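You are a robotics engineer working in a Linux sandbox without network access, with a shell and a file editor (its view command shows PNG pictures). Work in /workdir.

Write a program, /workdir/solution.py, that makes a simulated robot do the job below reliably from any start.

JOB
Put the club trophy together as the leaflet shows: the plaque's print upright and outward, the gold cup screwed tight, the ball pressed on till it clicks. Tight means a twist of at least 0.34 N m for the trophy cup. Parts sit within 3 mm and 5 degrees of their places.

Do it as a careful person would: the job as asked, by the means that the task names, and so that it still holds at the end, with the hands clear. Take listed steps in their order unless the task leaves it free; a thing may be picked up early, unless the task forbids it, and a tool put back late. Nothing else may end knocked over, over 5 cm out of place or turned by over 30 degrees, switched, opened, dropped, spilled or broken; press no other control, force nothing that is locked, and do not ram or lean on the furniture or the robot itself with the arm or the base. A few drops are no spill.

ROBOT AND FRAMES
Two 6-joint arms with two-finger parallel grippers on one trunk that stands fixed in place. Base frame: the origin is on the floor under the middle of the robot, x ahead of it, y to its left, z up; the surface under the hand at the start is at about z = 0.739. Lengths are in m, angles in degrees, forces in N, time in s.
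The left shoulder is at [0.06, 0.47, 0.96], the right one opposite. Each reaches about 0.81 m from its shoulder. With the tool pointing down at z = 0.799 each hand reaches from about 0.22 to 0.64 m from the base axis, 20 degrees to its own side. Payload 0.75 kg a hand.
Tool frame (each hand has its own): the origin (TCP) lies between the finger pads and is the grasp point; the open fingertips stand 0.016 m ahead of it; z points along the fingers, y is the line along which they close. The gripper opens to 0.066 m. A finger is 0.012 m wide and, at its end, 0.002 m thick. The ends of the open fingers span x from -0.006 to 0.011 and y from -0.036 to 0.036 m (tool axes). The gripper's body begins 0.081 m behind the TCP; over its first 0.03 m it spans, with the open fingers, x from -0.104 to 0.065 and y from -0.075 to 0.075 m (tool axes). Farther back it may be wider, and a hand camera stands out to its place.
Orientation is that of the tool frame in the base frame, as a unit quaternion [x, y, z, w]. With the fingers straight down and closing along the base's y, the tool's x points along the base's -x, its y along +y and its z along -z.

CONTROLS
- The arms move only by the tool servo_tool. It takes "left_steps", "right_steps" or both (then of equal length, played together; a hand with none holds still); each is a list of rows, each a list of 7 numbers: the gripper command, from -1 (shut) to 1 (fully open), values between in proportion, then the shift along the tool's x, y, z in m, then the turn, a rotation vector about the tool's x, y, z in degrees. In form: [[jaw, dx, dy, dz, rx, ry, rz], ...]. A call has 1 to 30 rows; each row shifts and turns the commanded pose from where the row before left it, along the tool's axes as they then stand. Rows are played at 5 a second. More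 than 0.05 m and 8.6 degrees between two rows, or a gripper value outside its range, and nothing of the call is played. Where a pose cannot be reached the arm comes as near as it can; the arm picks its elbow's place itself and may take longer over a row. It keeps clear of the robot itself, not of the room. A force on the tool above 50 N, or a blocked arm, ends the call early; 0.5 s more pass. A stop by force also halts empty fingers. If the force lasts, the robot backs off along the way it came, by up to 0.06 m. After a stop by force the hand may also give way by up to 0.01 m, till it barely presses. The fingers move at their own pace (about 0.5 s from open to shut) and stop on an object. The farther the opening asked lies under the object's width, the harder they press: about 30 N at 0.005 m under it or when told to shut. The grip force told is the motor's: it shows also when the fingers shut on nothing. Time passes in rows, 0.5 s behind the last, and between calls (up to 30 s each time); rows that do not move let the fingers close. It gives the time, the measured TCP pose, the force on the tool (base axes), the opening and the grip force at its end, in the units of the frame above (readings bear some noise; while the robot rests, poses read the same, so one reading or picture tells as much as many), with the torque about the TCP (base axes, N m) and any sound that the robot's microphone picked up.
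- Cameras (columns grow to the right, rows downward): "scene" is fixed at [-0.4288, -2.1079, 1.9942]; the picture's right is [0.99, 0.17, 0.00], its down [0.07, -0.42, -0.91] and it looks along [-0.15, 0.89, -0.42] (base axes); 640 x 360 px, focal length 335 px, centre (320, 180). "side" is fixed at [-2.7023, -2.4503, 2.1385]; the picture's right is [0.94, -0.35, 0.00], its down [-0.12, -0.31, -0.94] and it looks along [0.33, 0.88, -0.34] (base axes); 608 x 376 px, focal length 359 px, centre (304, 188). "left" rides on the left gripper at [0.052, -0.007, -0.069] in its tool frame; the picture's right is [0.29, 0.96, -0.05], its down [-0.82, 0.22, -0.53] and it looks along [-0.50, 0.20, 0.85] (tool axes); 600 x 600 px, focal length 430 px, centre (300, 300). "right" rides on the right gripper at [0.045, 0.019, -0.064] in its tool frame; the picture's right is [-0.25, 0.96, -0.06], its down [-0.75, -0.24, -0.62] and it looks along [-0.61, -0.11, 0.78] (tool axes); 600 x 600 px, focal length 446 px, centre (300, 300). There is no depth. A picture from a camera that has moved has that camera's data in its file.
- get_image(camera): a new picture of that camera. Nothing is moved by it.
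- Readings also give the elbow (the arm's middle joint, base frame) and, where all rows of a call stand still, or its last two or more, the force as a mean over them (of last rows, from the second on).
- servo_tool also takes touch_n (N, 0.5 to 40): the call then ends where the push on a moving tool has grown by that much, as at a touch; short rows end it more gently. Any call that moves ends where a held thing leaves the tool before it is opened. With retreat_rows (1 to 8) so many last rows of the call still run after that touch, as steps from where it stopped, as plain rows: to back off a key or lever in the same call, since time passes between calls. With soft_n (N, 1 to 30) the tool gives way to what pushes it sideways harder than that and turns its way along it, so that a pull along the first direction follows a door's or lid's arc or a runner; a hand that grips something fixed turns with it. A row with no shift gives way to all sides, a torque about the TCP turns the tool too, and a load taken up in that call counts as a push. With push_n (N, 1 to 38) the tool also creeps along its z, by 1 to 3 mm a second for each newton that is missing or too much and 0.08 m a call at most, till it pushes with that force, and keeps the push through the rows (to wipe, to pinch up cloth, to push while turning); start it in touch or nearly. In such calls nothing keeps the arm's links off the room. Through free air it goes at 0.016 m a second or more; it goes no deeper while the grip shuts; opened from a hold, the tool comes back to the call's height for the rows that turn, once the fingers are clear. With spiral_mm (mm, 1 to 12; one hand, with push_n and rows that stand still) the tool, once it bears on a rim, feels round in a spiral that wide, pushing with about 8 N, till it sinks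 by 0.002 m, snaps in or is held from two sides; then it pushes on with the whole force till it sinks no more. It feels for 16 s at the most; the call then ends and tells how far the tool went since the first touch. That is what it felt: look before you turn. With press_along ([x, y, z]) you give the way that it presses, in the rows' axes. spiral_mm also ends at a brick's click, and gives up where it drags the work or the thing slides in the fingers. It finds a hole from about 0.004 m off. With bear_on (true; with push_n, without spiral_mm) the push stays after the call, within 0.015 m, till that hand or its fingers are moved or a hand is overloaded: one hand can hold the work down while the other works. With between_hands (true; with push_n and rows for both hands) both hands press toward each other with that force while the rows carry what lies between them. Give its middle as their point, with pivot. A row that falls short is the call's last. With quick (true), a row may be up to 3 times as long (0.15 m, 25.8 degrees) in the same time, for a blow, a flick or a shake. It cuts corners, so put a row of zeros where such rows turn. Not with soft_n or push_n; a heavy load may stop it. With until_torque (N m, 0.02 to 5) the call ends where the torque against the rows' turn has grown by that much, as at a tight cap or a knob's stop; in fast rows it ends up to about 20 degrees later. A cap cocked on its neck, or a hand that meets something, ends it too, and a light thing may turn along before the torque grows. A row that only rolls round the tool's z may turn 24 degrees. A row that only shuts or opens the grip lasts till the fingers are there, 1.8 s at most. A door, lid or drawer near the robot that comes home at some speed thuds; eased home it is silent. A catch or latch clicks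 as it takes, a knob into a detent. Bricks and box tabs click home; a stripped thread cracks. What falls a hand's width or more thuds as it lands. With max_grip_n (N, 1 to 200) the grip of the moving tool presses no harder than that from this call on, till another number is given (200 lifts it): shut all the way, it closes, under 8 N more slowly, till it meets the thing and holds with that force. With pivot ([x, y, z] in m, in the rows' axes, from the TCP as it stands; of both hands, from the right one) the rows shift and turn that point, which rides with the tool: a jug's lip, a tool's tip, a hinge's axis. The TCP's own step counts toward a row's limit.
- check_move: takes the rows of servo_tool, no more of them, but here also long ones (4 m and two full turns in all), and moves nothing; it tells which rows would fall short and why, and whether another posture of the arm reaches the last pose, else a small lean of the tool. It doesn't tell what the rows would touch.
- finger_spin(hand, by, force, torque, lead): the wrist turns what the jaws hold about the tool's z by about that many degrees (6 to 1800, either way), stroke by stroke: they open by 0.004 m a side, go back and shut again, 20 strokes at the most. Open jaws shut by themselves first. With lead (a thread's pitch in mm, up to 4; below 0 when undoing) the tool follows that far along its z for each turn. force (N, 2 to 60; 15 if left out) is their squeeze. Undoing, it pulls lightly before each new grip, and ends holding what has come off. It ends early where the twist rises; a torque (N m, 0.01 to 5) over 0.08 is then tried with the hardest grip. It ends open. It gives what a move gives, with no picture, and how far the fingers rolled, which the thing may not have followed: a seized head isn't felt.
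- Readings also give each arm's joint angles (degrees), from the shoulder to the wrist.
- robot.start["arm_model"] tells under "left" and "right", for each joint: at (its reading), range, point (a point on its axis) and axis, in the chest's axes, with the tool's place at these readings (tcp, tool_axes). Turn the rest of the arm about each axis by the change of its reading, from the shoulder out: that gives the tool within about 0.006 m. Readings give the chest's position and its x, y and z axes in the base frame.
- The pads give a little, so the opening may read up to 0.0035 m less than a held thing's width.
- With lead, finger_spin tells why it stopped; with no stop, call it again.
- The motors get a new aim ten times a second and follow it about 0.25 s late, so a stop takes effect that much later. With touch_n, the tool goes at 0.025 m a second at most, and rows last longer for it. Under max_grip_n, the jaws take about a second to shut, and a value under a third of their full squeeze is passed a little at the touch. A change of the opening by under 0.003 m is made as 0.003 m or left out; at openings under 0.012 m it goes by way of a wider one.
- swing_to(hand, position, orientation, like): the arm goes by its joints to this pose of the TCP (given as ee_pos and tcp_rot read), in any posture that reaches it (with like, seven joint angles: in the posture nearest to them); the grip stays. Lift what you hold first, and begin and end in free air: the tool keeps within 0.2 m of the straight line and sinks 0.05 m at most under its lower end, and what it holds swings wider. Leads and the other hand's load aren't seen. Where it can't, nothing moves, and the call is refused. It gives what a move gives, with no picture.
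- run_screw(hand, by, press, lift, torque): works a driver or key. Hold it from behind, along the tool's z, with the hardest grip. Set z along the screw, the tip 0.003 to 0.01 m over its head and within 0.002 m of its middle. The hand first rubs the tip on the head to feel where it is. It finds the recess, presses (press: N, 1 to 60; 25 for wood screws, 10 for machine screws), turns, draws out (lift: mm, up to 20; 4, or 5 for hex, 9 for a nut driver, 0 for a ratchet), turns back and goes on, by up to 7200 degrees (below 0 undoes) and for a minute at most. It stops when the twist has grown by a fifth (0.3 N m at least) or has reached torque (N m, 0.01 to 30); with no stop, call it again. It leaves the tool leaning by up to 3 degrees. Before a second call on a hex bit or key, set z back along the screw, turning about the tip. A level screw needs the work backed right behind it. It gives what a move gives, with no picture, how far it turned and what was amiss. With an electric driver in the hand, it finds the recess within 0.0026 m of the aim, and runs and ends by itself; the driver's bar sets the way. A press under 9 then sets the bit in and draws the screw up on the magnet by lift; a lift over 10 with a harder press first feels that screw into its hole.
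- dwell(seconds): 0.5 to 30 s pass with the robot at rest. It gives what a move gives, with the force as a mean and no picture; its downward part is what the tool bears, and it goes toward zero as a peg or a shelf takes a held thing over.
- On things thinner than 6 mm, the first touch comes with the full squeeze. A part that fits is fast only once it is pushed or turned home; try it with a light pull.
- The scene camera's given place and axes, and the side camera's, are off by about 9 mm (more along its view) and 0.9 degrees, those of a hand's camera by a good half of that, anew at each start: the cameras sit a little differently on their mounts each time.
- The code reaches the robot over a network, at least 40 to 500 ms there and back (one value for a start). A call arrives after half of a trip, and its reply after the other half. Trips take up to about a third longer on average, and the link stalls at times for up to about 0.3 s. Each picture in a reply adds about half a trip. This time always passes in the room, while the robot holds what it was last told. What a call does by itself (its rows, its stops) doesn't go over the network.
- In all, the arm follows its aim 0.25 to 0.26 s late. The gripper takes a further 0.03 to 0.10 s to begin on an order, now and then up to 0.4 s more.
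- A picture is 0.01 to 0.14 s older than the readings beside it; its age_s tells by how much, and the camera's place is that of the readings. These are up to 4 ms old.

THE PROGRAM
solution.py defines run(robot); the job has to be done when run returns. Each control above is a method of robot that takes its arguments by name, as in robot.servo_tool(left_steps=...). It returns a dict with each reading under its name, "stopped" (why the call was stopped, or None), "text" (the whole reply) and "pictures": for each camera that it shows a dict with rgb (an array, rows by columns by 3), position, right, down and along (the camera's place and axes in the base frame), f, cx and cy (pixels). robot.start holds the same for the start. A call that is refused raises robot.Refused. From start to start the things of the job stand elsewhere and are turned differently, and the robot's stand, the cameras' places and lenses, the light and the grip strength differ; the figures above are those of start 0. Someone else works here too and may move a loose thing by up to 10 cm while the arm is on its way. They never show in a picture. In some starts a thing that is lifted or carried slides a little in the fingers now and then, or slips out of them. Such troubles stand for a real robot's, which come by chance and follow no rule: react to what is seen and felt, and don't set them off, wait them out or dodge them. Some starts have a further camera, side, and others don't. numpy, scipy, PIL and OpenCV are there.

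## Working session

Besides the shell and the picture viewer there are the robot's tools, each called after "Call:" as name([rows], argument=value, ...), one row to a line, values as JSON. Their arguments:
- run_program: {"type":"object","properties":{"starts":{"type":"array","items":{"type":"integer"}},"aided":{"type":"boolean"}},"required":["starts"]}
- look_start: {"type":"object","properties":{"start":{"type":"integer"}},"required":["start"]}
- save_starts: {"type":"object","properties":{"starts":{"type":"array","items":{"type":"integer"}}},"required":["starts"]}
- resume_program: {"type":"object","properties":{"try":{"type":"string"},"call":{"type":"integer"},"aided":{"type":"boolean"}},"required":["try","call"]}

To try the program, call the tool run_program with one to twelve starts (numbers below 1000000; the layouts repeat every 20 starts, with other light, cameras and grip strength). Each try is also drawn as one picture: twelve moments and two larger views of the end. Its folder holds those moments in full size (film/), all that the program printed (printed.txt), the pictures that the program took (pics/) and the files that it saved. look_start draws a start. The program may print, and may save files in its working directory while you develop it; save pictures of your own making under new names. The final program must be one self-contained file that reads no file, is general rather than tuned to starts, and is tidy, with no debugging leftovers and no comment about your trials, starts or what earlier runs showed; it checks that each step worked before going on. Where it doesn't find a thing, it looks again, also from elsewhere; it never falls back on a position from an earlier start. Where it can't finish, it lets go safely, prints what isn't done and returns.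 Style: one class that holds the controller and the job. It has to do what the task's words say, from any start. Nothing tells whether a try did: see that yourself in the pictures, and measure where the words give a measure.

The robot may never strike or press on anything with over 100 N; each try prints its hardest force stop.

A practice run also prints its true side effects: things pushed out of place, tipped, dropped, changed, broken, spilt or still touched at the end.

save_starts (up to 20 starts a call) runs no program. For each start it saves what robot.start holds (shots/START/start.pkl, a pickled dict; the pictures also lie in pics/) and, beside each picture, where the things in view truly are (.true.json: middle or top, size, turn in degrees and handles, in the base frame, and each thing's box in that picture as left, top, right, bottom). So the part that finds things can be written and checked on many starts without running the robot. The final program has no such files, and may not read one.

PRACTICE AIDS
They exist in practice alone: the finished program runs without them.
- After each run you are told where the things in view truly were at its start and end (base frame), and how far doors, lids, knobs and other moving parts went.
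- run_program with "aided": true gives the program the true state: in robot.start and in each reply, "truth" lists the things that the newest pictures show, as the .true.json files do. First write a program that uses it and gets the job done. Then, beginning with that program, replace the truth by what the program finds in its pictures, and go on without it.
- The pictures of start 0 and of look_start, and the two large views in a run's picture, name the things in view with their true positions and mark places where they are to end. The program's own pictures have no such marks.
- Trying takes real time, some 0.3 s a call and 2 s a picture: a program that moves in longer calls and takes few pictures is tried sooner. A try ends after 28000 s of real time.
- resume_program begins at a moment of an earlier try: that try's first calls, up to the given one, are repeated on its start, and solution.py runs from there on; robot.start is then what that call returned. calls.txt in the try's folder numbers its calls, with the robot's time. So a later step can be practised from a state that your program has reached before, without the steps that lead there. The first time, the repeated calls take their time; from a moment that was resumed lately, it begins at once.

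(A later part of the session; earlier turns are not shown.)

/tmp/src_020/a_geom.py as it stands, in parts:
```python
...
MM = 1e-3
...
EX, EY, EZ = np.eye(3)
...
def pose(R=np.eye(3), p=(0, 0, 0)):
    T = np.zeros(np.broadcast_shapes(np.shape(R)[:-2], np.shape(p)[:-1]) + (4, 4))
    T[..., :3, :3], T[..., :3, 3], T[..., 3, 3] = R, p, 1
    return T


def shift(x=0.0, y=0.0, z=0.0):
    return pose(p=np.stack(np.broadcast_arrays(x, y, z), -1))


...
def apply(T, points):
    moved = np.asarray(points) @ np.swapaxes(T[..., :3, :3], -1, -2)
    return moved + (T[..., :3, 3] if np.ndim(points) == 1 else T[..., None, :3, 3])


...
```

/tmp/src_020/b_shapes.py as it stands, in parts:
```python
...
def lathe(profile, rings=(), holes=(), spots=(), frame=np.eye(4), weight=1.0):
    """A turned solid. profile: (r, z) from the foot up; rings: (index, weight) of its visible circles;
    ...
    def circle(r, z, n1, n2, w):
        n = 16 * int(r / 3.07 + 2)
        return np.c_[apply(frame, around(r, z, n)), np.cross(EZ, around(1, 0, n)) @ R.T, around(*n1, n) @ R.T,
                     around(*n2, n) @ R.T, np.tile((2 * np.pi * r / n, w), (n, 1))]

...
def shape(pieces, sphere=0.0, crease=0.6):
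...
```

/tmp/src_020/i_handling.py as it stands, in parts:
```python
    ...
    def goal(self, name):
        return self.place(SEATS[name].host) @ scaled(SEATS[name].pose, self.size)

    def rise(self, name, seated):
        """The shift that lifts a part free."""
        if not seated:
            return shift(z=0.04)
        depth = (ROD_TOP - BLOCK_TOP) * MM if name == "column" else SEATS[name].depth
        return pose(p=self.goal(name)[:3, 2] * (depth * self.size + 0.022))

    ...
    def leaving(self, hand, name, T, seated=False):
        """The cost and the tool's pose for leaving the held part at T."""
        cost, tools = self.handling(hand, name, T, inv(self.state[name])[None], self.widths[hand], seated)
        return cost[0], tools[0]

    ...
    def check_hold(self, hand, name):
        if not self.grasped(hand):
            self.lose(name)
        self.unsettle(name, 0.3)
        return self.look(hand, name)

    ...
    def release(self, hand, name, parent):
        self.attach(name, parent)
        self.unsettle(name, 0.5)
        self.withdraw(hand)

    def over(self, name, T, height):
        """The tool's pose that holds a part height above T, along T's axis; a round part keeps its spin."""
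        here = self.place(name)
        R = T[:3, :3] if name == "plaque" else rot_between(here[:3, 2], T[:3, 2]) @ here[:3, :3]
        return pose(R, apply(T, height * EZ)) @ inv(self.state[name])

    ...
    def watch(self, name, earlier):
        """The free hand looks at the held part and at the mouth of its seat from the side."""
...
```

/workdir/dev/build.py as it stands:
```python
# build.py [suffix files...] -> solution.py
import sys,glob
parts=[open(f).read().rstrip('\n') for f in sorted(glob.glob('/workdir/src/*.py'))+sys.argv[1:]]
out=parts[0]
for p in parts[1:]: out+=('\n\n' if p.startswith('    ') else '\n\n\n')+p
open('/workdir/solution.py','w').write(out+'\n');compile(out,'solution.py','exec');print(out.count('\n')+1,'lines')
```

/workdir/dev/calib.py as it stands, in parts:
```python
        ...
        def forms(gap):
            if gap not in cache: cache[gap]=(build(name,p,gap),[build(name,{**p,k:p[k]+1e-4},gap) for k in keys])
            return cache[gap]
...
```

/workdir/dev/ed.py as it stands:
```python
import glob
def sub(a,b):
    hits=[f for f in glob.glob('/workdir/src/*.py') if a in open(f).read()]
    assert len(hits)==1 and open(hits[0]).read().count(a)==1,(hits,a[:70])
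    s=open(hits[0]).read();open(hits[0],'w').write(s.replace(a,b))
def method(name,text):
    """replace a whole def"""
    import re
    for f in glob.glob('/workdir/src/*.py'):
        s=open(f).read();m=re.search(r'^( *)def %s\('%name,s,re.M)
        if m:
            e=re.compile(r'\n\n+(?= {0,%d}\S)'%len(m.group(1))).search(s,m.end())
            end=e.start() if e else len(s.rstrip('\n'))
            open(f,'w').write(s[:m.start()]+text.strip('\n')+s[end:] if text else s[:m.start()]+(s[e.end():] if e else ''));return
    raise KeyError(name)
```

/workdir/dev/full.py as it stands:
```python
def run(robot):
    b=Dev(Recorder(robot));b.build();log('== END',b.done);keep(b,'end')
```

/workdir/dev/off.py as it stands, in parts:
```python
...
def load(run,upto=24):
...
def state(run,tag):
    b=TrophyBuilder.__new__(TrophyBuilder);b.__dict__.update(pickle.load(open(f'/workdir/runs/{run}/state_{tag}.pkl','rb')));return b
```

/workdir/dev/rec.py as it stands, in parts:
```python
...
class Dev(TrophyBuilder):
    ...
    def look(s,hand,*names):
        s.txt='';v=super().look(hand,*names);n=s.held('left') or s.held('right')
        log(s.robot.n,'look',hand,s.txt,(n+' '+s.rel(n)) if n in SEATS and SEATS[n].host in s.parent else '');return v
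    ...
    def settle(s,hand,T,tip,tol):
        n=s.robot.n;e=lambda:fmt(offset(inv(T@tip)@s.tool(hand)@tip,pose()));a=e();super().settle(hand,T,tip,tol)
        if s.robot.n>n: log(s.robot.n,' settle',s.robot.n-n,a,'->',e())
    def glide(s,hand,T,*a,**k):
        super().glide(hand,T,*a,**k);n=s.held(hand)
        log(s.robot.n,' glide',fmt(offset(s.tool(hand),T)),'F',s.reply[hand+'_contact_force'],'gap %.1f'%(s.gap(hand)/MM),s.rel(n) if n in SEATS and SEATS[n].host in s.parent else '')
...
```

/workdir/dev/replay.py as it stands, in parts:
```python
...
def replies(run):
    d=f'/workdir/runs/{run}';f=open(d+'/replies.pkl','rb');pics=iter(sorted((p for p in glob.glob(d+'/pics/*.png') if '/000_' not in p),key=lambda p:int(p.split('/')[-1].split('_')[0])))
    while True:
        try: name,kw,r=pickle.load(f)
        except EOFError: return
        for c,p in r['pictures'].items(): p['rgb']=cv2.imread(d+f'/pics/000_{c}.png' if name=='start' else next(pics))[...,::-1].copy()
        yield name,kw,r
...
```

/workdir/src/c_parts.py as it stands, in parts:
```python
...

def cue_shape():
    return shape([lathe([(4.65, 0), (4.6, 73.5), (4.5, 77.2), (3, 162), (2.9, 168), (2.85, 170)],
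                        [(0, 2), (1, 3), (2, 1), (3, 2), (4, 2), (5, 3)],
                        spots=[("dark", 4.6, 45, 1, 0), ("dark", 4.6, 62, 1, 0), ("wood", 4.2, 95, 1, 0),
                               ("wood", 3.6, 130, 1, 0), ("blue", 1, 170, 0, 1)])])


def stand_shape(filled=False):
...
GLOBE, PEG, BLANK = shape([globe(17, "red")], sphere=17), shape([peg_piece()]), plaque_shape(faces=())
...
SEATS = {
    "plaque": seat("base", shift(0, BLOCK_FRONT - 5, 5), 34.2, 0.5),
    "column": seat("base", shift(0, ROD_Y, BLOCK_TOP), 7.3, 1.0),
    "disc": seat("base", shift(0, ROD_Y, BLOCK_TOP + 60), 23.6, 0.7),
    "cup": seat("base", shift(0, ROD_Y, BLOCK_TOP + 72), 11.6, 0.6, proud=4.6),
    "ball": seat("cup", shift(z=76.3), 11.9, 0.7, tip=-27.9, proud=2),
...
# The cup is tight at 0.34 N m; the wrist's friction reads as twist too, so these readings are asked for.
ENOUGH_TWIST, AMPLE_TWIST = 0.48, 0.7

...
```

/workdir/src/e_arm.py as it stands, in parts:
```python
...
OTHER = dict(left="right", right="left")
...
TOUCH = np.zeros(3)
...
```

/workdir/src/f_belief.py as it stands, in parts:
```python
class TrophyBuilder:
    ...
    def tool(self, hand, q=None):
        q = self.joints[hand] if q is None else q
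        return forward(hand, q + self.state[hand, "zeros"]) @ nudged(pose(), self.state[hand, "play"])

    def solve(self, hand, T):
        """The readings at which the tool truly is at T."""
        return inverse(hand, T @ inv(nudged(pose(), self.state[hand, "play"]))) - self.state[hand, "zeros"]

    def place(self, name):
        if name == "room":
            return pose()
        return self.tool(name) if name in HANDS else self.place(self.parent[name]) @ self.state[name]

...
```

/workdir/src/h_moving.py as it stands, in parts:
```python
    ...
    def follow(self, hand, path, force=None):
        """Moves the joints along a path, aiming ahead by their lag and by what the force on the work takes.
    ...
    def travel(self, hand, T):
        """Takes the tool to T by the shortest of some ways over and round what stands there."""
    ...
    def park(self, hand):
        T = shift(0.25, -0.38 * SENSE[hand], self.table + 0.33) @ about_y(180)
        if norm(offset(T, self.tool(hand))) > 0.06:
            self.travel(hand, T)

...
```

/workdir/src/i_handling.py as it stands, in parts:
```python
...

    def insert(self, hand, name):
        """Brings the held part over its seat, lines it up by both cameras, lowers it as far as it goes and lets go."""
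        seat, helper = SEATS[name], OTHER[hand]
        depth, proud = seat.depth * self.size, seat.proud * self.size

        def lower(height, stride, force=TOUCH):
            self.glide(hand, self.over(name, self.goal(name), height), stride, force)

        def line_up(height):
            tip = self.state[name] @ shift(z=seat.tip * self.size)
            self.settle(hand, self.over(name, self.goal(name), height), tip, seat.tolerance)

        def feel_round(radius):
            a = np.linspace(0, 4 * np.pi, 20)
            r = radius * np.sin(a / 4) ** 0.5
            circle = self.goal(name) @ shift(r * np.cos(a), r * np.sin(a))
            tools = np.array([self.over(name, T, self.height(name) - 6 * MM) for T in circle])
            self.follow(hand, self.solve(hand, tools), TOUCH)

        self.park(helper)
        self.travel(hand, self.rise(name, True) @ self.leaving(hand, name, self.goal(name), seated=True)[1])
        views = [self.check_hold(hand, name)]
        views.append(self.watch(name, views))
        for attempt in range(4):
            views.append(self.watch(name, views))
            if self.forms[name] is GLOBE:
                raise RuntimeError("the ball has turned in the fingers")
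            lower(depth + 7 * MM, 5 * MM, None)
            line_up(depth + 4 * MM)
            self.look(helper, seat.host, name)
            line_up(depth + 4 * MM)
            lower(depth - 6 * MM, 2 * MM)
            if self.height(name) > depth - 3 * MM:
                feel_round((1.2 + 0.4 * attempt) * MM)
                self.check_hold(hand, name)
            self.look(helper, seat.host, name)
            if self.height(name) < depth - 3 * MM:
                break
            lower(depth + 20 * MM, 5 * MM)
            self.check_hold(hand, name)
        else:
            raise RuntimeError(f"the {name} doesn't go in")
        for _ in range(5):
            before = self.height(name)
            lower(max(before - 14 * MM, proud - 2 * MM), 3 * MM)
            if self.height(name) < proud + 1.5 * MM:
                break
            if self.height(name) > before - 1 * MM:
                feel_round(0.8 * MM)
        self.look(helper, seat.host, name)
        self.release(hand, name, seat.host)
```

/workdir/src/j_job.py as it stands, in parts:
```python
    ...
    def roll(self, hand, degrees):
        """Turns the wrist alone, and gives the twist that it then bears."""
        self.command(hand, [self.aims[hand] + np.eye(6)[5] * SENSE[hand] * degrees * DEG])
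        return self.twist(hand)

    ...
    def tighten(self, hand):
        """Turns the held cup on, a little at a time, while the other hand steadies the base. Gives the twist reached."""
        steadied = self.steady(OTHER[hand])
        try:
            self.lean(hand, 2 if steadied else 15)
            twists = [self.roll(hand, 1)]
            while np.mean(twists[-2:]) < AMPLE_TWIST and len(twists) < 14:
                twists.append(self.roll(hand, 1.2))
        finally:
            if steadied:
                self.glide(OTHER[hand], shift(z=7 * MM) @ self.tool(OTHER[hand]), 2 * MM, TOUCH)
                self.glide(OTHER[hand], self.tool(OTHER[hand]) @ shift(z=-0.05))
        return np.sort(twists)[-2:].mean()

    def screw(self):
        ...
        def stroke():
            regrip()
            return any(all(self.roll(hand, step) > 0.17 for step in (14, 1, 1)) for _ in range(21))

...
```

```bash
cd /workdir && cut -c1-130 runs/021_start10/log.txt | sed -E 's/\[([-0-9.]+), ([-0-9.]+), ([-0-9.]+)\]/\1 \2 \3|/g; s/ +/ /g' | tail -n +8
```

```text
11 settle 1 [0.2 -1.2 -3.3 | 0.1 0.1 0.4] -> [-0.5 0.7 0.5 | -0.0 0.2 0.1]
12 glide [0.1 0.3 -0.1 | 0.0 -0.1 0.1] F 0.9 2.1 2.3| gap 65.5 
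13 settle 1 [-0.3 0.1 -1.9 | 0.1 -0.1 -0.1] -> [-0.3 0.2 -0.4 | -0.0 -0.0 0.0]
16 look right cup(0.9 s0.84 d3.1) 
17 settle 1 [0.6 1.3 -1.0 | 0.0 0.0 0.0] -> [-0.6 0.1 1.1 | 0.0 -0.0 0.1]
23 twist 0.16 q6 -102.4 0.5 2.9 1.2| z 919.1
25 twist 0.16 q6 -74.6 1.1 -0.4 -0.1| z 919.0
45 look right cup(0.9 s0.83 d1.6) 
46 settle 1 [0.6 1.7 0.9 | 0.0 0.0 0.0] -> [1.0 -0.1 -1.6 | 0.0 0.0 -0.0]
53 twist 0.17 q6 -88.6 -1.3 -1.3 4.7| z 921.1
74 look right cup(0.9 s0.82 d1.4) 
76 settle 2 [0.9 0.3 -2.2 | 0.0 0.0 0.0] -> [-0.2 0.2 -0.4 | -0.1 -0.1 0.2]
82 twist 0.19 q6 -102.0 1.6 1.2 2.3| z 918.9
105 look right cup(0.9 s0.82 d1.1) 
111 twist 0.18 q6 -102.4 2.6 3.8 2.2| z 918.3
134 look right cup(0.8 s0.86 d1.2) 
144 twist 0.21 q6 -47.2 0.7 1.0 -1.5| z 917.4
145 twist 0.25 q6 -46.1 2.4 3.1 2.1| z 917.4
146 twist 0.26 q6 -45.1 2.3 2.1 3.7| z 917.3
150 glide [-0.4 0.7 0.8 | -0.0 -0.1 0.0] F -2.6 6.2 2.3| gap 11.5 
151 glide [-0.2 0.4 0.5 | -0.0 -0.1 0.0] F -2.6 5.3 1.7| gap 11.5 
152 glide [-0.0 -0.3 0.2 | -0.0 0.0 0.1] F -1.9 6.4 1.7| gap 11.5 
153 glide [0.1 1.5 -0.5 | 0.0 -0.2 0.2] F -0.5 1.4 2.7| gap 11.5 
154 glide [0.3 0.8 1.5 | -0.0 -0.2 0.2] F -3.2 7.6 2.3| gap 11.9 
155 glide [0.3 -0.9 3.5 | -0.1 -0.3 -0.1] F -3.8 6.5 4.8| gap 11.9 
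156 glide [0.3 -1.4 5.5 | -0.6 -0.2 0.4] F 0.4 0.2 5.9| gap 11.9 
steady True
161 R 1 tw 0.32 q6 -44.67 aim -43.72 4.0 3.7 1.2| 0.6 0.2 22.8| [358. -53.4 799.8] z 917.1
162 R 1 tw 0.28 q6 -43.77 aim -42.72 2.4 2.6 -0.2| 1.3 -0.1 22.2| [358. -53.4 799.8] z 917.1
163 R 1 tw 0.29 q6 -43.00 aim -41.72 -1.3 -2.0 -0.3| 0.3 0.0 23.5| [358. -53.4 799.8] z 917.0
164 R 1 tw 0.31 q6 -42.06 aim -40.72 -2.0 -2.4 -0.6| 0.3 0.3 23.5| [358.1 -53.4 799.8] z 917.1
165 R 1 tw 0.34 q6 -41.22 aim -39.72 -2.5 -2.6 0.5| 0.4 -0.3 23.4| [358.1 -53.4 799.8] z 917.1
166 R 1 tw 0.36 q6 -40.30 aim -38.72 -4.2 -3.8 0.3| 0.2 -0.9 24.1| [358.1 -53.4 799.8] z 917.2
167 R 1 tw 0.39 q6 -39.37 aim -37.72 -3.3 -4.2 -0.4| -0.5 0.8 23.1| [358.1 -53.4 799.8] z 917.2
168 R 1 tw 0.36 q6 -38.57 aim -36.72 -3.0 -4.6 -0.7| -0.3 0.0 23.7| [358.1 -53.4 799.8] z 917.2
169 R 1 tw 0.43 q6 -37.51 aim -35.72 1.0 0.5 0.2| 0.1 0.3 23.2| [358.1 -53.4 799.8] z 917.0
170 R 1 tw 0.45 q6 -36.78 aim -34.72 -0.3 -0.9 -0.2| -0.4 -0.7 23.7| [358.1 -53.3 799.8] z 917.1
171 R 1 tw 0.51 q6 -35.88 aim -33.72 -2.2 -2.1 0.0| 1.3 0.1 23.3| [358.1 -53.3 799.8] z 917.1
172 R 1 tw 0.47 q6 -34.88 aim -32.72 -0.2 -0.6 -0.5| -0.4 -0.1 23.4| [358.1 -53.3 799.8] z 917.0
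173 R 0 tw 0.47 q6 -34.82 aim -32.72 -0.2 -1.2 -0.4| 0.3 -0.3 23.1| [358.1 -53.3 799.8] z 917.0
174 R 0 tw 0.47 q6 -34.69 aim -32.72 -0.2 -0.5 0.0| -0.3 -0.1 23.5| [358.1 -53.3 799.8] z 917.0
175 R 0 tw 0.42 q6 -34.69 aim -32.72 -0.7 -0.5 0.7| -0.2 -0.3 23.8| [358.1 -53.3 799.8] z 917.0
176 R -0.4 tw 0.36 q6 -34.56 aim -33.12 2.8 2.8 0.3| 0.0 0.2 23.3| [358.1 -53.3 799.8] z 917.0
177 R -0.4 tw 0.24 q6 -34.57 aim -33.52 1.3 1.9 0.2| -0.1 -0.3 23.2| [358.1 -53.3 799.8] z 917.1
178 R -0.4 tw 0.13 q6 -34.51 aim -33.92 1.4 1.7 0.0| 0.5 0.4 23.2| [358.1 -53.3 799.8] z 917.0
179 R -0.4 tw 0.14 q6 -34.51 aim -34.32 0.8 1.0 0.9| -0.8 0.5 23.9| [358.1 -53.3 799.8] z 917.0
180 R -0.4 tw -0.09 q6 -34.51 aim -34.72 -3.0 -4.2 -0.8| 0.3 -1.2 24.3| [358.1 -53.3 799.8] z 917.0
181 R -0.4 tw -0.10 q6 -34.56 aim -35.12 -1.4 -2.7 -1.1| -1.1 -0.4 24.8| [358.1 -53.3 799.8] z 917.1
182 R -0.4 tw -0.23 q6 -34.56 aim -35.52 -0.9 -1.2 -1.5| -0.3 0.6 25.2| [358.1 -53.3 799.8] z 917.1
183 R -0.4 tw -0.20 q6 -34.56 aim -35.92 -0.4 -0.3 -0.2| -1.3 1.7 25.7| [358.1 -53.3 799.8] z 917.1
184 R -0.4 tw -0.40 q6 -34.69 aim -36.32 1.1 0.3 -0.7| -0.9 0.7 24.4| [358.1 -53.3 799.8] z 917.0
185 R -0.4 tw -0.45 q6 -34.74 aim -36.72 2.3 3.3 -0.5| 0.2 1.1 24.5| [358.1 -53.3 799.8] z 917.1
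186 R -0.4 tw -0.47 q6 -34.97 aim -37.12 0.7 1.1 0.1| -1.5 0.3 24.2| [358.1 -53.3 799.8] z 917.0
187 R -0.4 tw -0.42 q6 -35.70 aim -37.52 2.5 3.6 -0.6| -1.0 0.1 22.2| [358.1 -53.3 799.8] z 917.1
188 R 0.4 tw -0.32 q6 -35.75 aim -37.12 0.6 0.5 -0.4| -1.0 0.6 22.8| [358.1 -53.3 799.8] z 917.1
189 R 0.4 tw -0.22 q6 -35.88 aim -36.72 -0.6 0.0 -0.4| -1.7 1.2 23.9| [358.1 -53.3 799.8] z 917.1
190 R 0.4 tw -0.13 q6 -35.89 aim -36.32 -0.8 -1.3 0.4| -1.1 -0.5 24.1| [358.1 -53.3 799.8] z 917.1
191 R 0.4 tw -0.02 q6 -35.88 aim -35.92 -1.1 -2.7 0.0| 0.0 -0.7 24.4| [358.1 -53.3 799.8] z 917.0
192 R 0.4 tw 0.12 q6 -35.88 aim -35.52 4.0 4.2 0.6| -0.8 0.7 23.0| [358.1 -53.3 799.8] z 917.0
193 R 0.4 tw 0.16 q6 -35.88 aim -35.12 3.6 3.5 1.9| -0.9 0.0 23.7| [358.1 -53.3 799.8] z 917.0
194 R 0.4 tw 0.26 q6 -35.88 aim -34.72 2.7 4.4 1.0| 0.6 -1.0 24.3| [358.1 -53.3 799.8] z 917.0
195 R 0.4 tw 0.39 q6 -35.88 aim -34.32 1.4 1.5 0.6| -0.3 0.3 24.1| [358.1 -53.3 799.8] z 917.0
196 R 0.4 tw 0.44 q6 -35.78 aim -33.92 1.0 1.1 0.1| 0.6 0.4 23.8| [358.1 -53.3 799.8] z 917.0
197 R 0.4 tw 0.45 q6 -35.68 aim -33.52 0.7 0.3 -0.2| -0.4 0.4 23.3| [358.1 -53.3 799.8] z 917.0
198 R 0.4 tw 0.48 q6 -35.25 aim -33.12 -0.2 -1.0 1.2| 0.5 -0.1 24.6| [358.1 -53.3 799.8] z 917.0
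199 R 0.4 tw 0.50 q6 -34.90 aim -32.72 0.5 -1.3 -0.1| -0.6 0.9 24.1| [358.1 -53.3 799.8] z 917.0
200 R 3 tw 0.57 q6 -32.06 aim -29.72 0.8 -0.4 0.2| -0.2 0.3 23.4| [358.1 -53.3 799.8] z 917.0
201 R 3 tw 0.71 q6 -29.79 aim -26.72 1.9 2.0 0.2| -0.6 1.2 23.8| [358.1 -53.3 799.8] z 916.9
202 R 3 tw 0.76 q6 -27.05 aim -23.72 -1.5 -2.1 0.9| -1.2 1.9 22.1| [358.5 -53.1 799.8] z 916.9
204 glide [1.0 -0.6 0.1 | -0.2 0.0 -0.1] F 1.7 -5.3 -3.4| gap 11.5 
205 glide [-0.9 0.5 -1.0 | 0.1 0.1 -0.0] F 2.9 -7.1 -3.1| gap 11.5 
208 glide [-0.2 -0.2 0.8 | -0.1 0.0 0.4] F -1.2 -0.3 -2.8| gap 64.8 
211 look right bas(0.6 s0.77 d1.2) 
211 == seated cup t 763 cpu 4
213 look right bas(0.2 s0.78 d0.5) cup(0.8 s0.77 d1.6) 
213 == seated? cup True [0.4 -0.3 0.0 | -0.1 0.1 0.0]
```

```bash
cd /workdir; wc -l runs/021_start10/calls.txt; sed -n '424,430p' runs/021_start10/calls.txt; cat > solution.py <<'E'
def run(robot):
    out=[]
    for i in range(18):
        r=robot.servo_tool(right_steps=[[-1,0,0,0,0,0,3],[-1,0,0,0,0,0,0]])
        out.append('%.1f:%.2f%s'%(r['right_joint angles'][6],r['right_moment'][2],r.get('heard') or ''))
    print(*out,r['left_ee_pos'],robot.start['left_ee_pos'])
E
```

```text
437 runs/021_start10/calls.txt
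424 747.1 s servo_tool
425 748.1 s servo_tool
426 749.2 s servo_tool
427 749.3 s get_image
428 751.4 s servo_tool
429 753.8 s servo_tool
430 755.3 s servo_tool
```

Call:
resume_program(try="021_start10", call=426, aided=true)

```text
start 10: the program ran to its end; ended at 768 s after 18 calls; force stops 0; side effects: tr base is still touched; tr cup is still touched; picture: runs/022_start10/film.png
truly, at the start (base frame, m): trophy base middle [0.477, -0.041, 0.806], turned 123.0 degrees; model cue middle [0.502, -0.268, 0.835], turned -97.0 degrees; model cue middle [0.495, -0.323, 0.835], turned -97.0 degrees; trophy column middle [0.571, 0.138, 0.774], turned -158.0 degrees; marble disc middle [0.368, 0.192, 0.75], turned 75.0 degrees; plaque middle [0.37, -0.278, 0.774], turned -97.0 degrees; trophy cup middle [0.469, 0.202, 0.774], turned 97.0 degrees; ball finial middle [0.48, -0.475, 0.764], turned -164.0 degrees; trophy leaflet middle [0.738, 0.119, 0.879], turned -96.0 degrees
truly, at the end (base frame, m): trophy base middle [0.363, -0.106, 0.806], turned 93.0 degrees; model cue middle [0.502, -0.268, 0.835], turned -97.0 degrees; model cue middle [0.495, -0.323, 0.835], turned -97.0 degrees; trophy column middle [0.373, -0.106, 0.815], turned 135.0 degrees; marble disc middle [0.372, -0.106, 0.851], turned -96.0 degrees; plaque middle [0.421, -0.104, 0.774], turned 93.0 degrees; trophy cup middle [0.372, -0.106, 0.887], turned 55.0 degrees; ball finial middle [0.48, -0.475, 0.764], turned -164.0 degrees; wiring chart middle [0.684, -0.311, 0.879], turned 83.0 degrees; trophy leaflet middle [0.738, 0.119, 0.879], turned -96.0 degrees
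-24.3:0.92 -21.1:0.85 -18.5:0.84 -15.4:0.92 -12.8:0.89 -10.3:1.10 -7.0:1.02 -4.3:1.16 -1.0:1.04 1.9:1.06 4.4:1.13 6.9:1.26 10.6:1.05 13.9:0.98 17.1:0.98 20.6:0.88 23.9:0.79 27.0:0.74 [0.3593, -0.0561, 0.8004] [0.3483, -0.0623, 0.8003]
```

```bash
cd /workdir; cat > dev/fitpics.py <<'E'
# fitpics.py name cols size run:call ... : crops round a fit, turned so its long axis is level
import sys,pickle,glob,cv2,numpy as np
name,cols,size=sys.argv[1],int(sys.argv[2]),int(sys.argv[3]);T=[]
def pics(run):
    f=open(f'/workdir/runs/{run}/replies.pkl','rb');I=[];i=0
    while 1:
        try: n,kw,r=pickle.load(f)
        except EOFError: break
        if n=='get_image': I.append((i,kw['camera']))
        i+=1
    return I
src=open('/workdir/dev/pics.py').read();print(src)
E
python dev/fitpics.py a 1 1
```

```text
# pics.py run cols size call[:x,y,r]... -> /tmp/m.png ; draws the logged fits with -f
import sys
exec(open('/workdir/dev/replay.py').read())
a=[x for x in sys.argv[1:] if x!='-f'];run,cols,size=a[0],int(a[1]),int(a[2]);P={i:list(r['pictures'].values())[0]['rgb'] for i,(n,kw,r) in enumerate(replies(run)) if r['pictures']}
F=[];f=open(f'/workdir/runs/{run}/fits.pkl','rb')
while 1:
    try: F.append(pickle.load(f))
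    except EOFError: break
ims=[]
for s in a[3:]:
    n=int(s.split(':')[0]);x,y,r=300,300,300;t=''
    if ':' in s:
        o=s.split(':')[1]
        if o[0].isdigit(): x,y,r=map(float,o.split(','));x,y=599-x,599-y
        else: px=[g[3] for g in F if g[0]==n and g[1].startswith(o)][0];x,y=(px.min(0)+px.max(0))/2;r=np.ptp(px,axis=0).max()/2+25
    k=size/2/r;M=np.array([[-k,0,size/2+k*x],[0,-k,size/2+k*y]]);im=cv2.warpAffine((255*(P[n]/255)**.7).astype('u1'),M,(size,size),flags=cv2.INTER_CUBIC)
    for g in F:
        if g[0]==n and '-f' in sys.argv:
            t+=' %s %.2f'%(g[1][:3],g[5])
            for q,v in zip(g[3]@M[:,:2].T+M[:,2],g[4]): cv2.circle(im,tuple(np.round(q*8).astype(int)),7,(0,255,0) if v>.4 else (255,0,255),-1,cv2.LINE_AA,3)
    cv2.putText(im,str(n)+t,(3,14),0,.45,(255,255,0));ims.append(im)
sheet(ims,cols)
```

```bash
cd /workdir && cat > dev/fitpics.py <<'E'
# fitpics.py run:call ... : strips round the cue's fit, long axis level
import sys
exec(open('/workdir/dev/replay.py').read())
ims=[];C={}
for s in sys.argv[1:]:
    run,n=s.split(':');n=int(n)
    if run not in C:
        P={i:list(r['pictures'].values())[0]['rgb'] for i,(_,kw,r) in enumerate(replies(run)) if r['pictures']};F=[];f=open(f'/workdir/runs/{run}/fits.pkl','rb')
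        while 1:
            try: F.append(pickle.load(f))
            except EOFError: break
        C[run]=P,F
    P,F=C[run];g=[g for g in F if g[0]==n and 'cue' in g[1]][-1];px=g[3].astype(float);c=px.mean(0);V=np.linalg.svd(px-c)[2];V[0]*=np.sign((c-px[0])@V[0]);V[1]=V[0][::-1]*(-1,1)
    u=(px-c)@V[0];k=1200/np.ptp(u);M=np.c_[k*V,np.array([40-k*u.min(),55])-k*V@c];im=cv2.warpAffine((255*(P[n]/255)**.6).astype('u1'),M,(1280,110),flags=cv2.INTER_CUBIC)
    for q,v in zip(px@M[:,:2].T+M[:,2],g[4]): cv2.circle(im,tuple(np.round(q*8).astype(int)),8,(0,255,0) if v>.4 else (255,0,255),-1,cv2.LINE_AA,3)
    cv2.putText(im,s,(3,12),0,.45,(255,255,0));ims.append(im)
cv2.imwrite('/tmp/m.png',np.vstack(ims)[...,::-1])
E
for r in 7 11; do awk '/== pick first cue/{p=1} /== pick second/{p=0} p' runs/020_start$r/log.txt | grep look | sed -E 's/(pla|col|dis|cup|bal)\([^)]*\) //g' | cut -c1-130; done
```

```text
401 look right  fir(0.9 s0.69 d0.2) 
403 look right  fir(0.9 s0.66 d0.8) 
410 look right  fir(0.7 s0.72 d2.3) first cue [176.6 129.6 67.8 | -1.9 -20.7 0.0]
412 look right  fir(0.7 s0.69 d0.6) first cue [2.6 1.1 45.8 | 0.6 -0.9 0.0]
414 look left  bas(0.5 s0.66 d0.8) fir(0.9 s0.77 d0.7) first cue [3.2 0.7 45.9 | 0.8 -1.2 0.0]
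417 look left  bas(0.5 s0.76 d0.9) fir(0.7 s0.78 d0.9!) first cue [6.7 1.2 46.4 | 1.1 -2.9 0.0]
420 look left  bas(0.5 s0.75 d0.4) fir(0.7 s0.77 d1.3) first cue [-0.2 0.8 30.4 | 0.2 -0.4 0.0]
426 look left  bas(0.4 s0.75 d0.2) fir(0.7 s0.76 d1.1) first cue [-0.5 -0.4 19.0 | -0.1 -0.0 0.0]
429 look left  bas(0.4 s0.73 d0.2) fir(0.6 s0.76 d0.9) first cue [-0.7 1.2 0.7 | 0.3 -0.2 0.0]
434 look right  bas(0.3 s0.64 d0.9) fir(0.6 s0.64 d3.9) 
468 look right  fir(0.6 s0.86 d1.3) 
470 look right  fir(0.6 s0.86 d0.5) 
476 look right  fir(0.5 s0.78 d1.1) first cue [164.9 -325.6 65.2 | 1.3 -21.6 0.0]
479 look right  fir(0.5 s0.84 d2.6) first cue [4.5 2.6 48.4 | 1.5 -0.9 0.0]
481 look left  bas(0.5 s0.70 d1.5) fir(0.6 s0.79 d1.3) first cue [3.8 -0.8 49.4 | -0.0 -0.4 0.0]
484 look left  bas(0.5 s0.60 d0.5) fir(0.8 s0.73 d0.7) first cue [3.8 -1.1 49.0 | 0.2 -0.5 0.0]
492 look left  bas(0.5 s0.59 d0.1) fir(0.8 s0.80 d0.5) first cue [-0.7 -0.5 29.3 | 0.1 -0.1 0.0]
495 look left  bas(0.5 s0.59 d0.0) fir(0.7 s0.81 d0.3) first cue [-0.2 -0.4 16.1 | -0.0 0.0 0.0]
497 look left  bas(0.5 s0.59 d0.1) fir(0.6 s0.80 d0.5) first cue [0.2 -0.2 0.2 | 0.0 -0.2 0.0]
502 look right  bas(0.2 s0.65 d0.6) fir(0.5 s0.67 d2.0) 
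```

```bash
cd /workdir && python dev/fitpics.py 020_start0:{883,886,905} 020_start7:{414,417} 020_start11:{481,484} 020_start0:867
```

```text
(no output)
```

View /tmp/m.png

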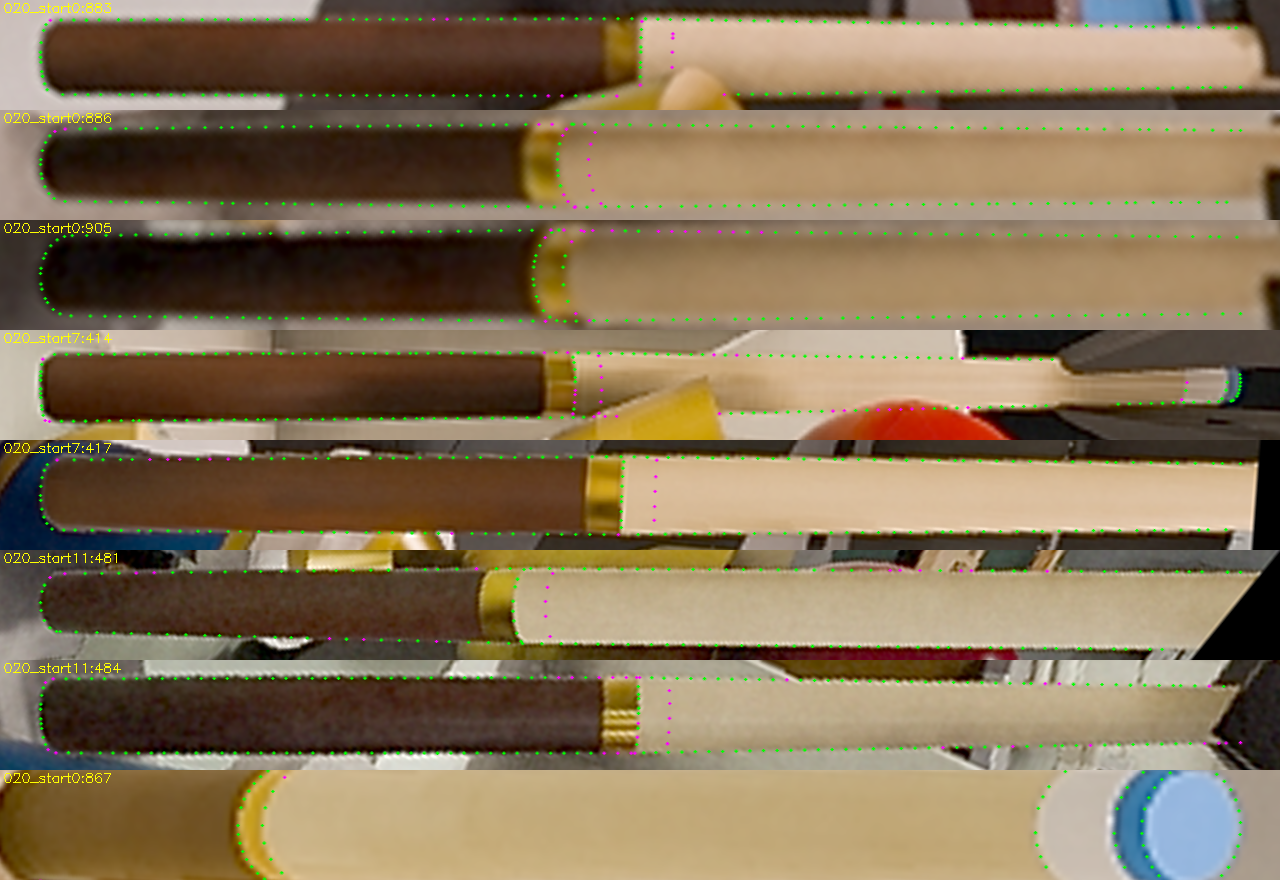

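```bash
cd /workdir && for r in 7 11; do grep -A3 "== insert" runs/020_start$r/log.txt | grep -E "look (left|right)  bas" | awk '{printf "%s:%s ",$1,$(NF-7)}'; echo; done
```

```text
69:plaque 72:plaque 104:column 106:column 134:disc 137:disc 166:cup 168:cup 365:ball 367:ball 414:cue 417:cue 449:cue 451:cue 
45:plaque 48:plaque 83:column 86:column 119:disc 122:disc 150:cup 153:cup 427:ball 481:cue 484:cue 516:cue 518:cue 
```

```bash
cd /workdir && python dev/pics.py 020_start7 3 430 166:cup 168:cup 365:ball 367:ball 134:disc 104:col -f
```

```text
(no output)
```

View /tmp/m.png

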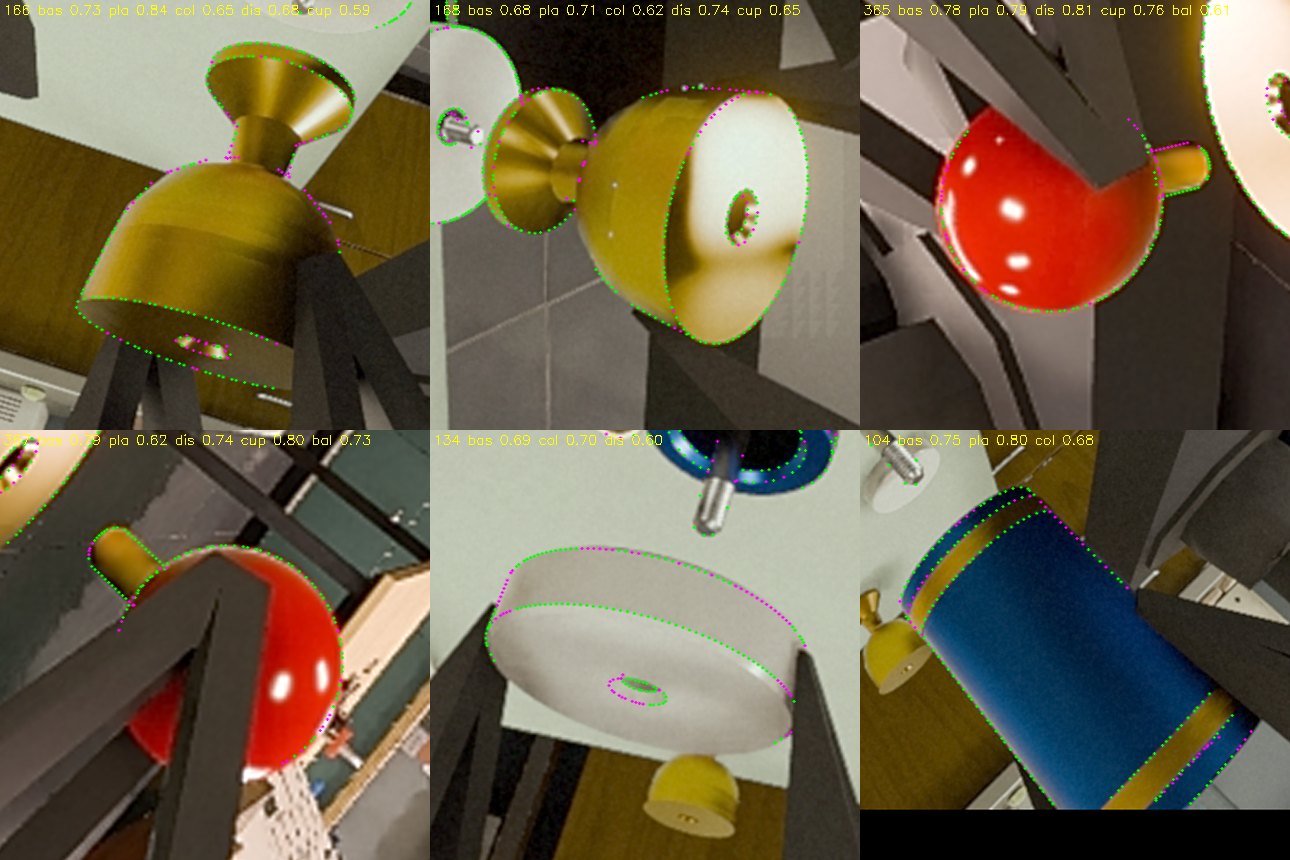

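```bash
cd /workdir && cat > /tmp/e.py <<'E'
exec(open('/workdir/dev/ed.py').read())
method('cue_shape','''
def cue_shape():
    return shape([lathe([(3.4, 0), (4.65, 1.3), (4.6, 69.3), (4.55, 73.4), (3, 162), (2.9, 168), (2.85, 170)],
                        [(0, 2), (2, 3), (3, 2), (4, 2), (5, 2), (6, 3)],
                        spots=[("dark", 4.6, 45, 1, 0), ("dark", 4.6, 62, 1, 0), ("wood", 4.2, 95, 1, 0),
                               ("wood", 3.6, 130, 1, 0), ("blue", 1, 170, 0, 1)])])
''')
sub("ENOUGH_TWIST, AMPLE_TWIST = 0.48, 0.7","ENOUGH_TWIST, AMPLE_TWIST = 0.5, 0.74")
sub("""            twists = [self.roll(hand, 1)]
            while np.mean(twists[-2:]) < AMPLE_TWIST and len(twists) < 14:
                twists.append(self.roll(hand, 1.2))
""","""            twists = [self.roll(hand, 1)]
            while np.mean(twists[-2:]) < AMPLE_TWIST and len(twists) < 17:
                twists.append(self.roll(hand, 2.5))
""")
sub("for step in (14, 1, 1)) for _ in range(21))","for step in (14, 1, 1)) for _ in range(20))")
sub("self.roll(hand, step) > 0.17","self.roll(hand, step) > 0.2")
method('height','''
    def misfit(self, name):
        """How far a part's end is beside the axis of its seat, and how far the part is from home along that axis."""
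        T = inv(self.goal(name)) @ self.place(name)
        return norm(apply(T, SEATS[name].tip * self.size * EZ)[:2]), T[2, 3]

    def height(self, name):
        return self.misfit(name)[1]
''')
method('insert','''
    def insert(self, hand, name):
        """Brings the held part over its seat, lines it up by both cameras, lowers it as far as it goes and lets go."""
        seat, helper = SEATS[name], OTHER[hand]
        depth, proud = seat.depth * self.size, seat.proud * self.size

        def lower(height, stride, force=TOUCH):
            self.glide(hand, self.over(name, self.goal(name), height), stride, force)

        def line_up():
            tip = self.state[name] @ shift(z=seat.tip * self.size)
            self.settle(hand, self.over(name, self.goal(name), depth + 4 * MM), tip, seat.tolerance)

        def in_line():
            self.look(helper, seat.host, name)
            return self.misfit(name)[0] < 4 * MM

        def feel_round(radius):
            a = np.linspace(0, 4 * np.pi, 20)
            r = radius * np.sin(a / 4) ** 0.5
            circle = self.goal(name) @ shift(r * np.cos(a), r * np.sin(a))
            tools = np.array([self.over(name, T, self.height(name) - 6 * MM) for T in circle])
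            self.follow(hand, self.solve(hand, tools), TOUCH)

        def enter(radius):
            lower(depth + 7 * MM, 5 * MM, None)
            line_up()
            if not in_line():
                return False
            line_up()
            lower(depth - 6 * MM, 2 * MM)
            if self.height(name) > depth - 3 * MM:
                feel_round(radius)
                self.check_hold(hand, name)
            return in_line() and self.height(name) < depth - 3 * MM

        def sink():
            for _ in range(5):
                before = self.height(name)
                lower(max(before - 14 * MM, proud - 2 * MM), 3 * MM)
                if self.height(name) < proud + 1.5 * MM or self.misfit(name)[0] > 5 * MM:
                    break
                if self.height(name) > before - 1 * MM:
                    feel_round(0.8 * MM)
            return in_line()

        self.park(helper)
        self.travel(hand, self.rise(name, True) @ self.leaving(hand, name, self.goal(name), seated=True)[1])
        views = [self.check_hold(hand, name)]
        views.append(self.watch(name, views))
        for attempt in range(4):
            views.append(self.watch(name, views))
            if self.forms[name] is GLOBE:
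                raise RuntimeError("the ball has turned in the fingers")
            if enter((1.2 + 0.4 * attempt) * MM) and sink():
                self.release(hand, name, seat.host)
                return
            out = self.goal(name)[:3, 2] * (depth + 20 * MM - self.height(name))
            self.glide(hand, pose(p=out) @ self.tool(hand), 5 * MM, TOUCH)
            self.check_hold(hand, name)
        raise RuntimeError(f"the {name} doesn't go in")
''')
E
python /tmp/e.py; python dev/build.py dev/rec.py dev/full.py; nproc
```

```text
2070 lines
2
```

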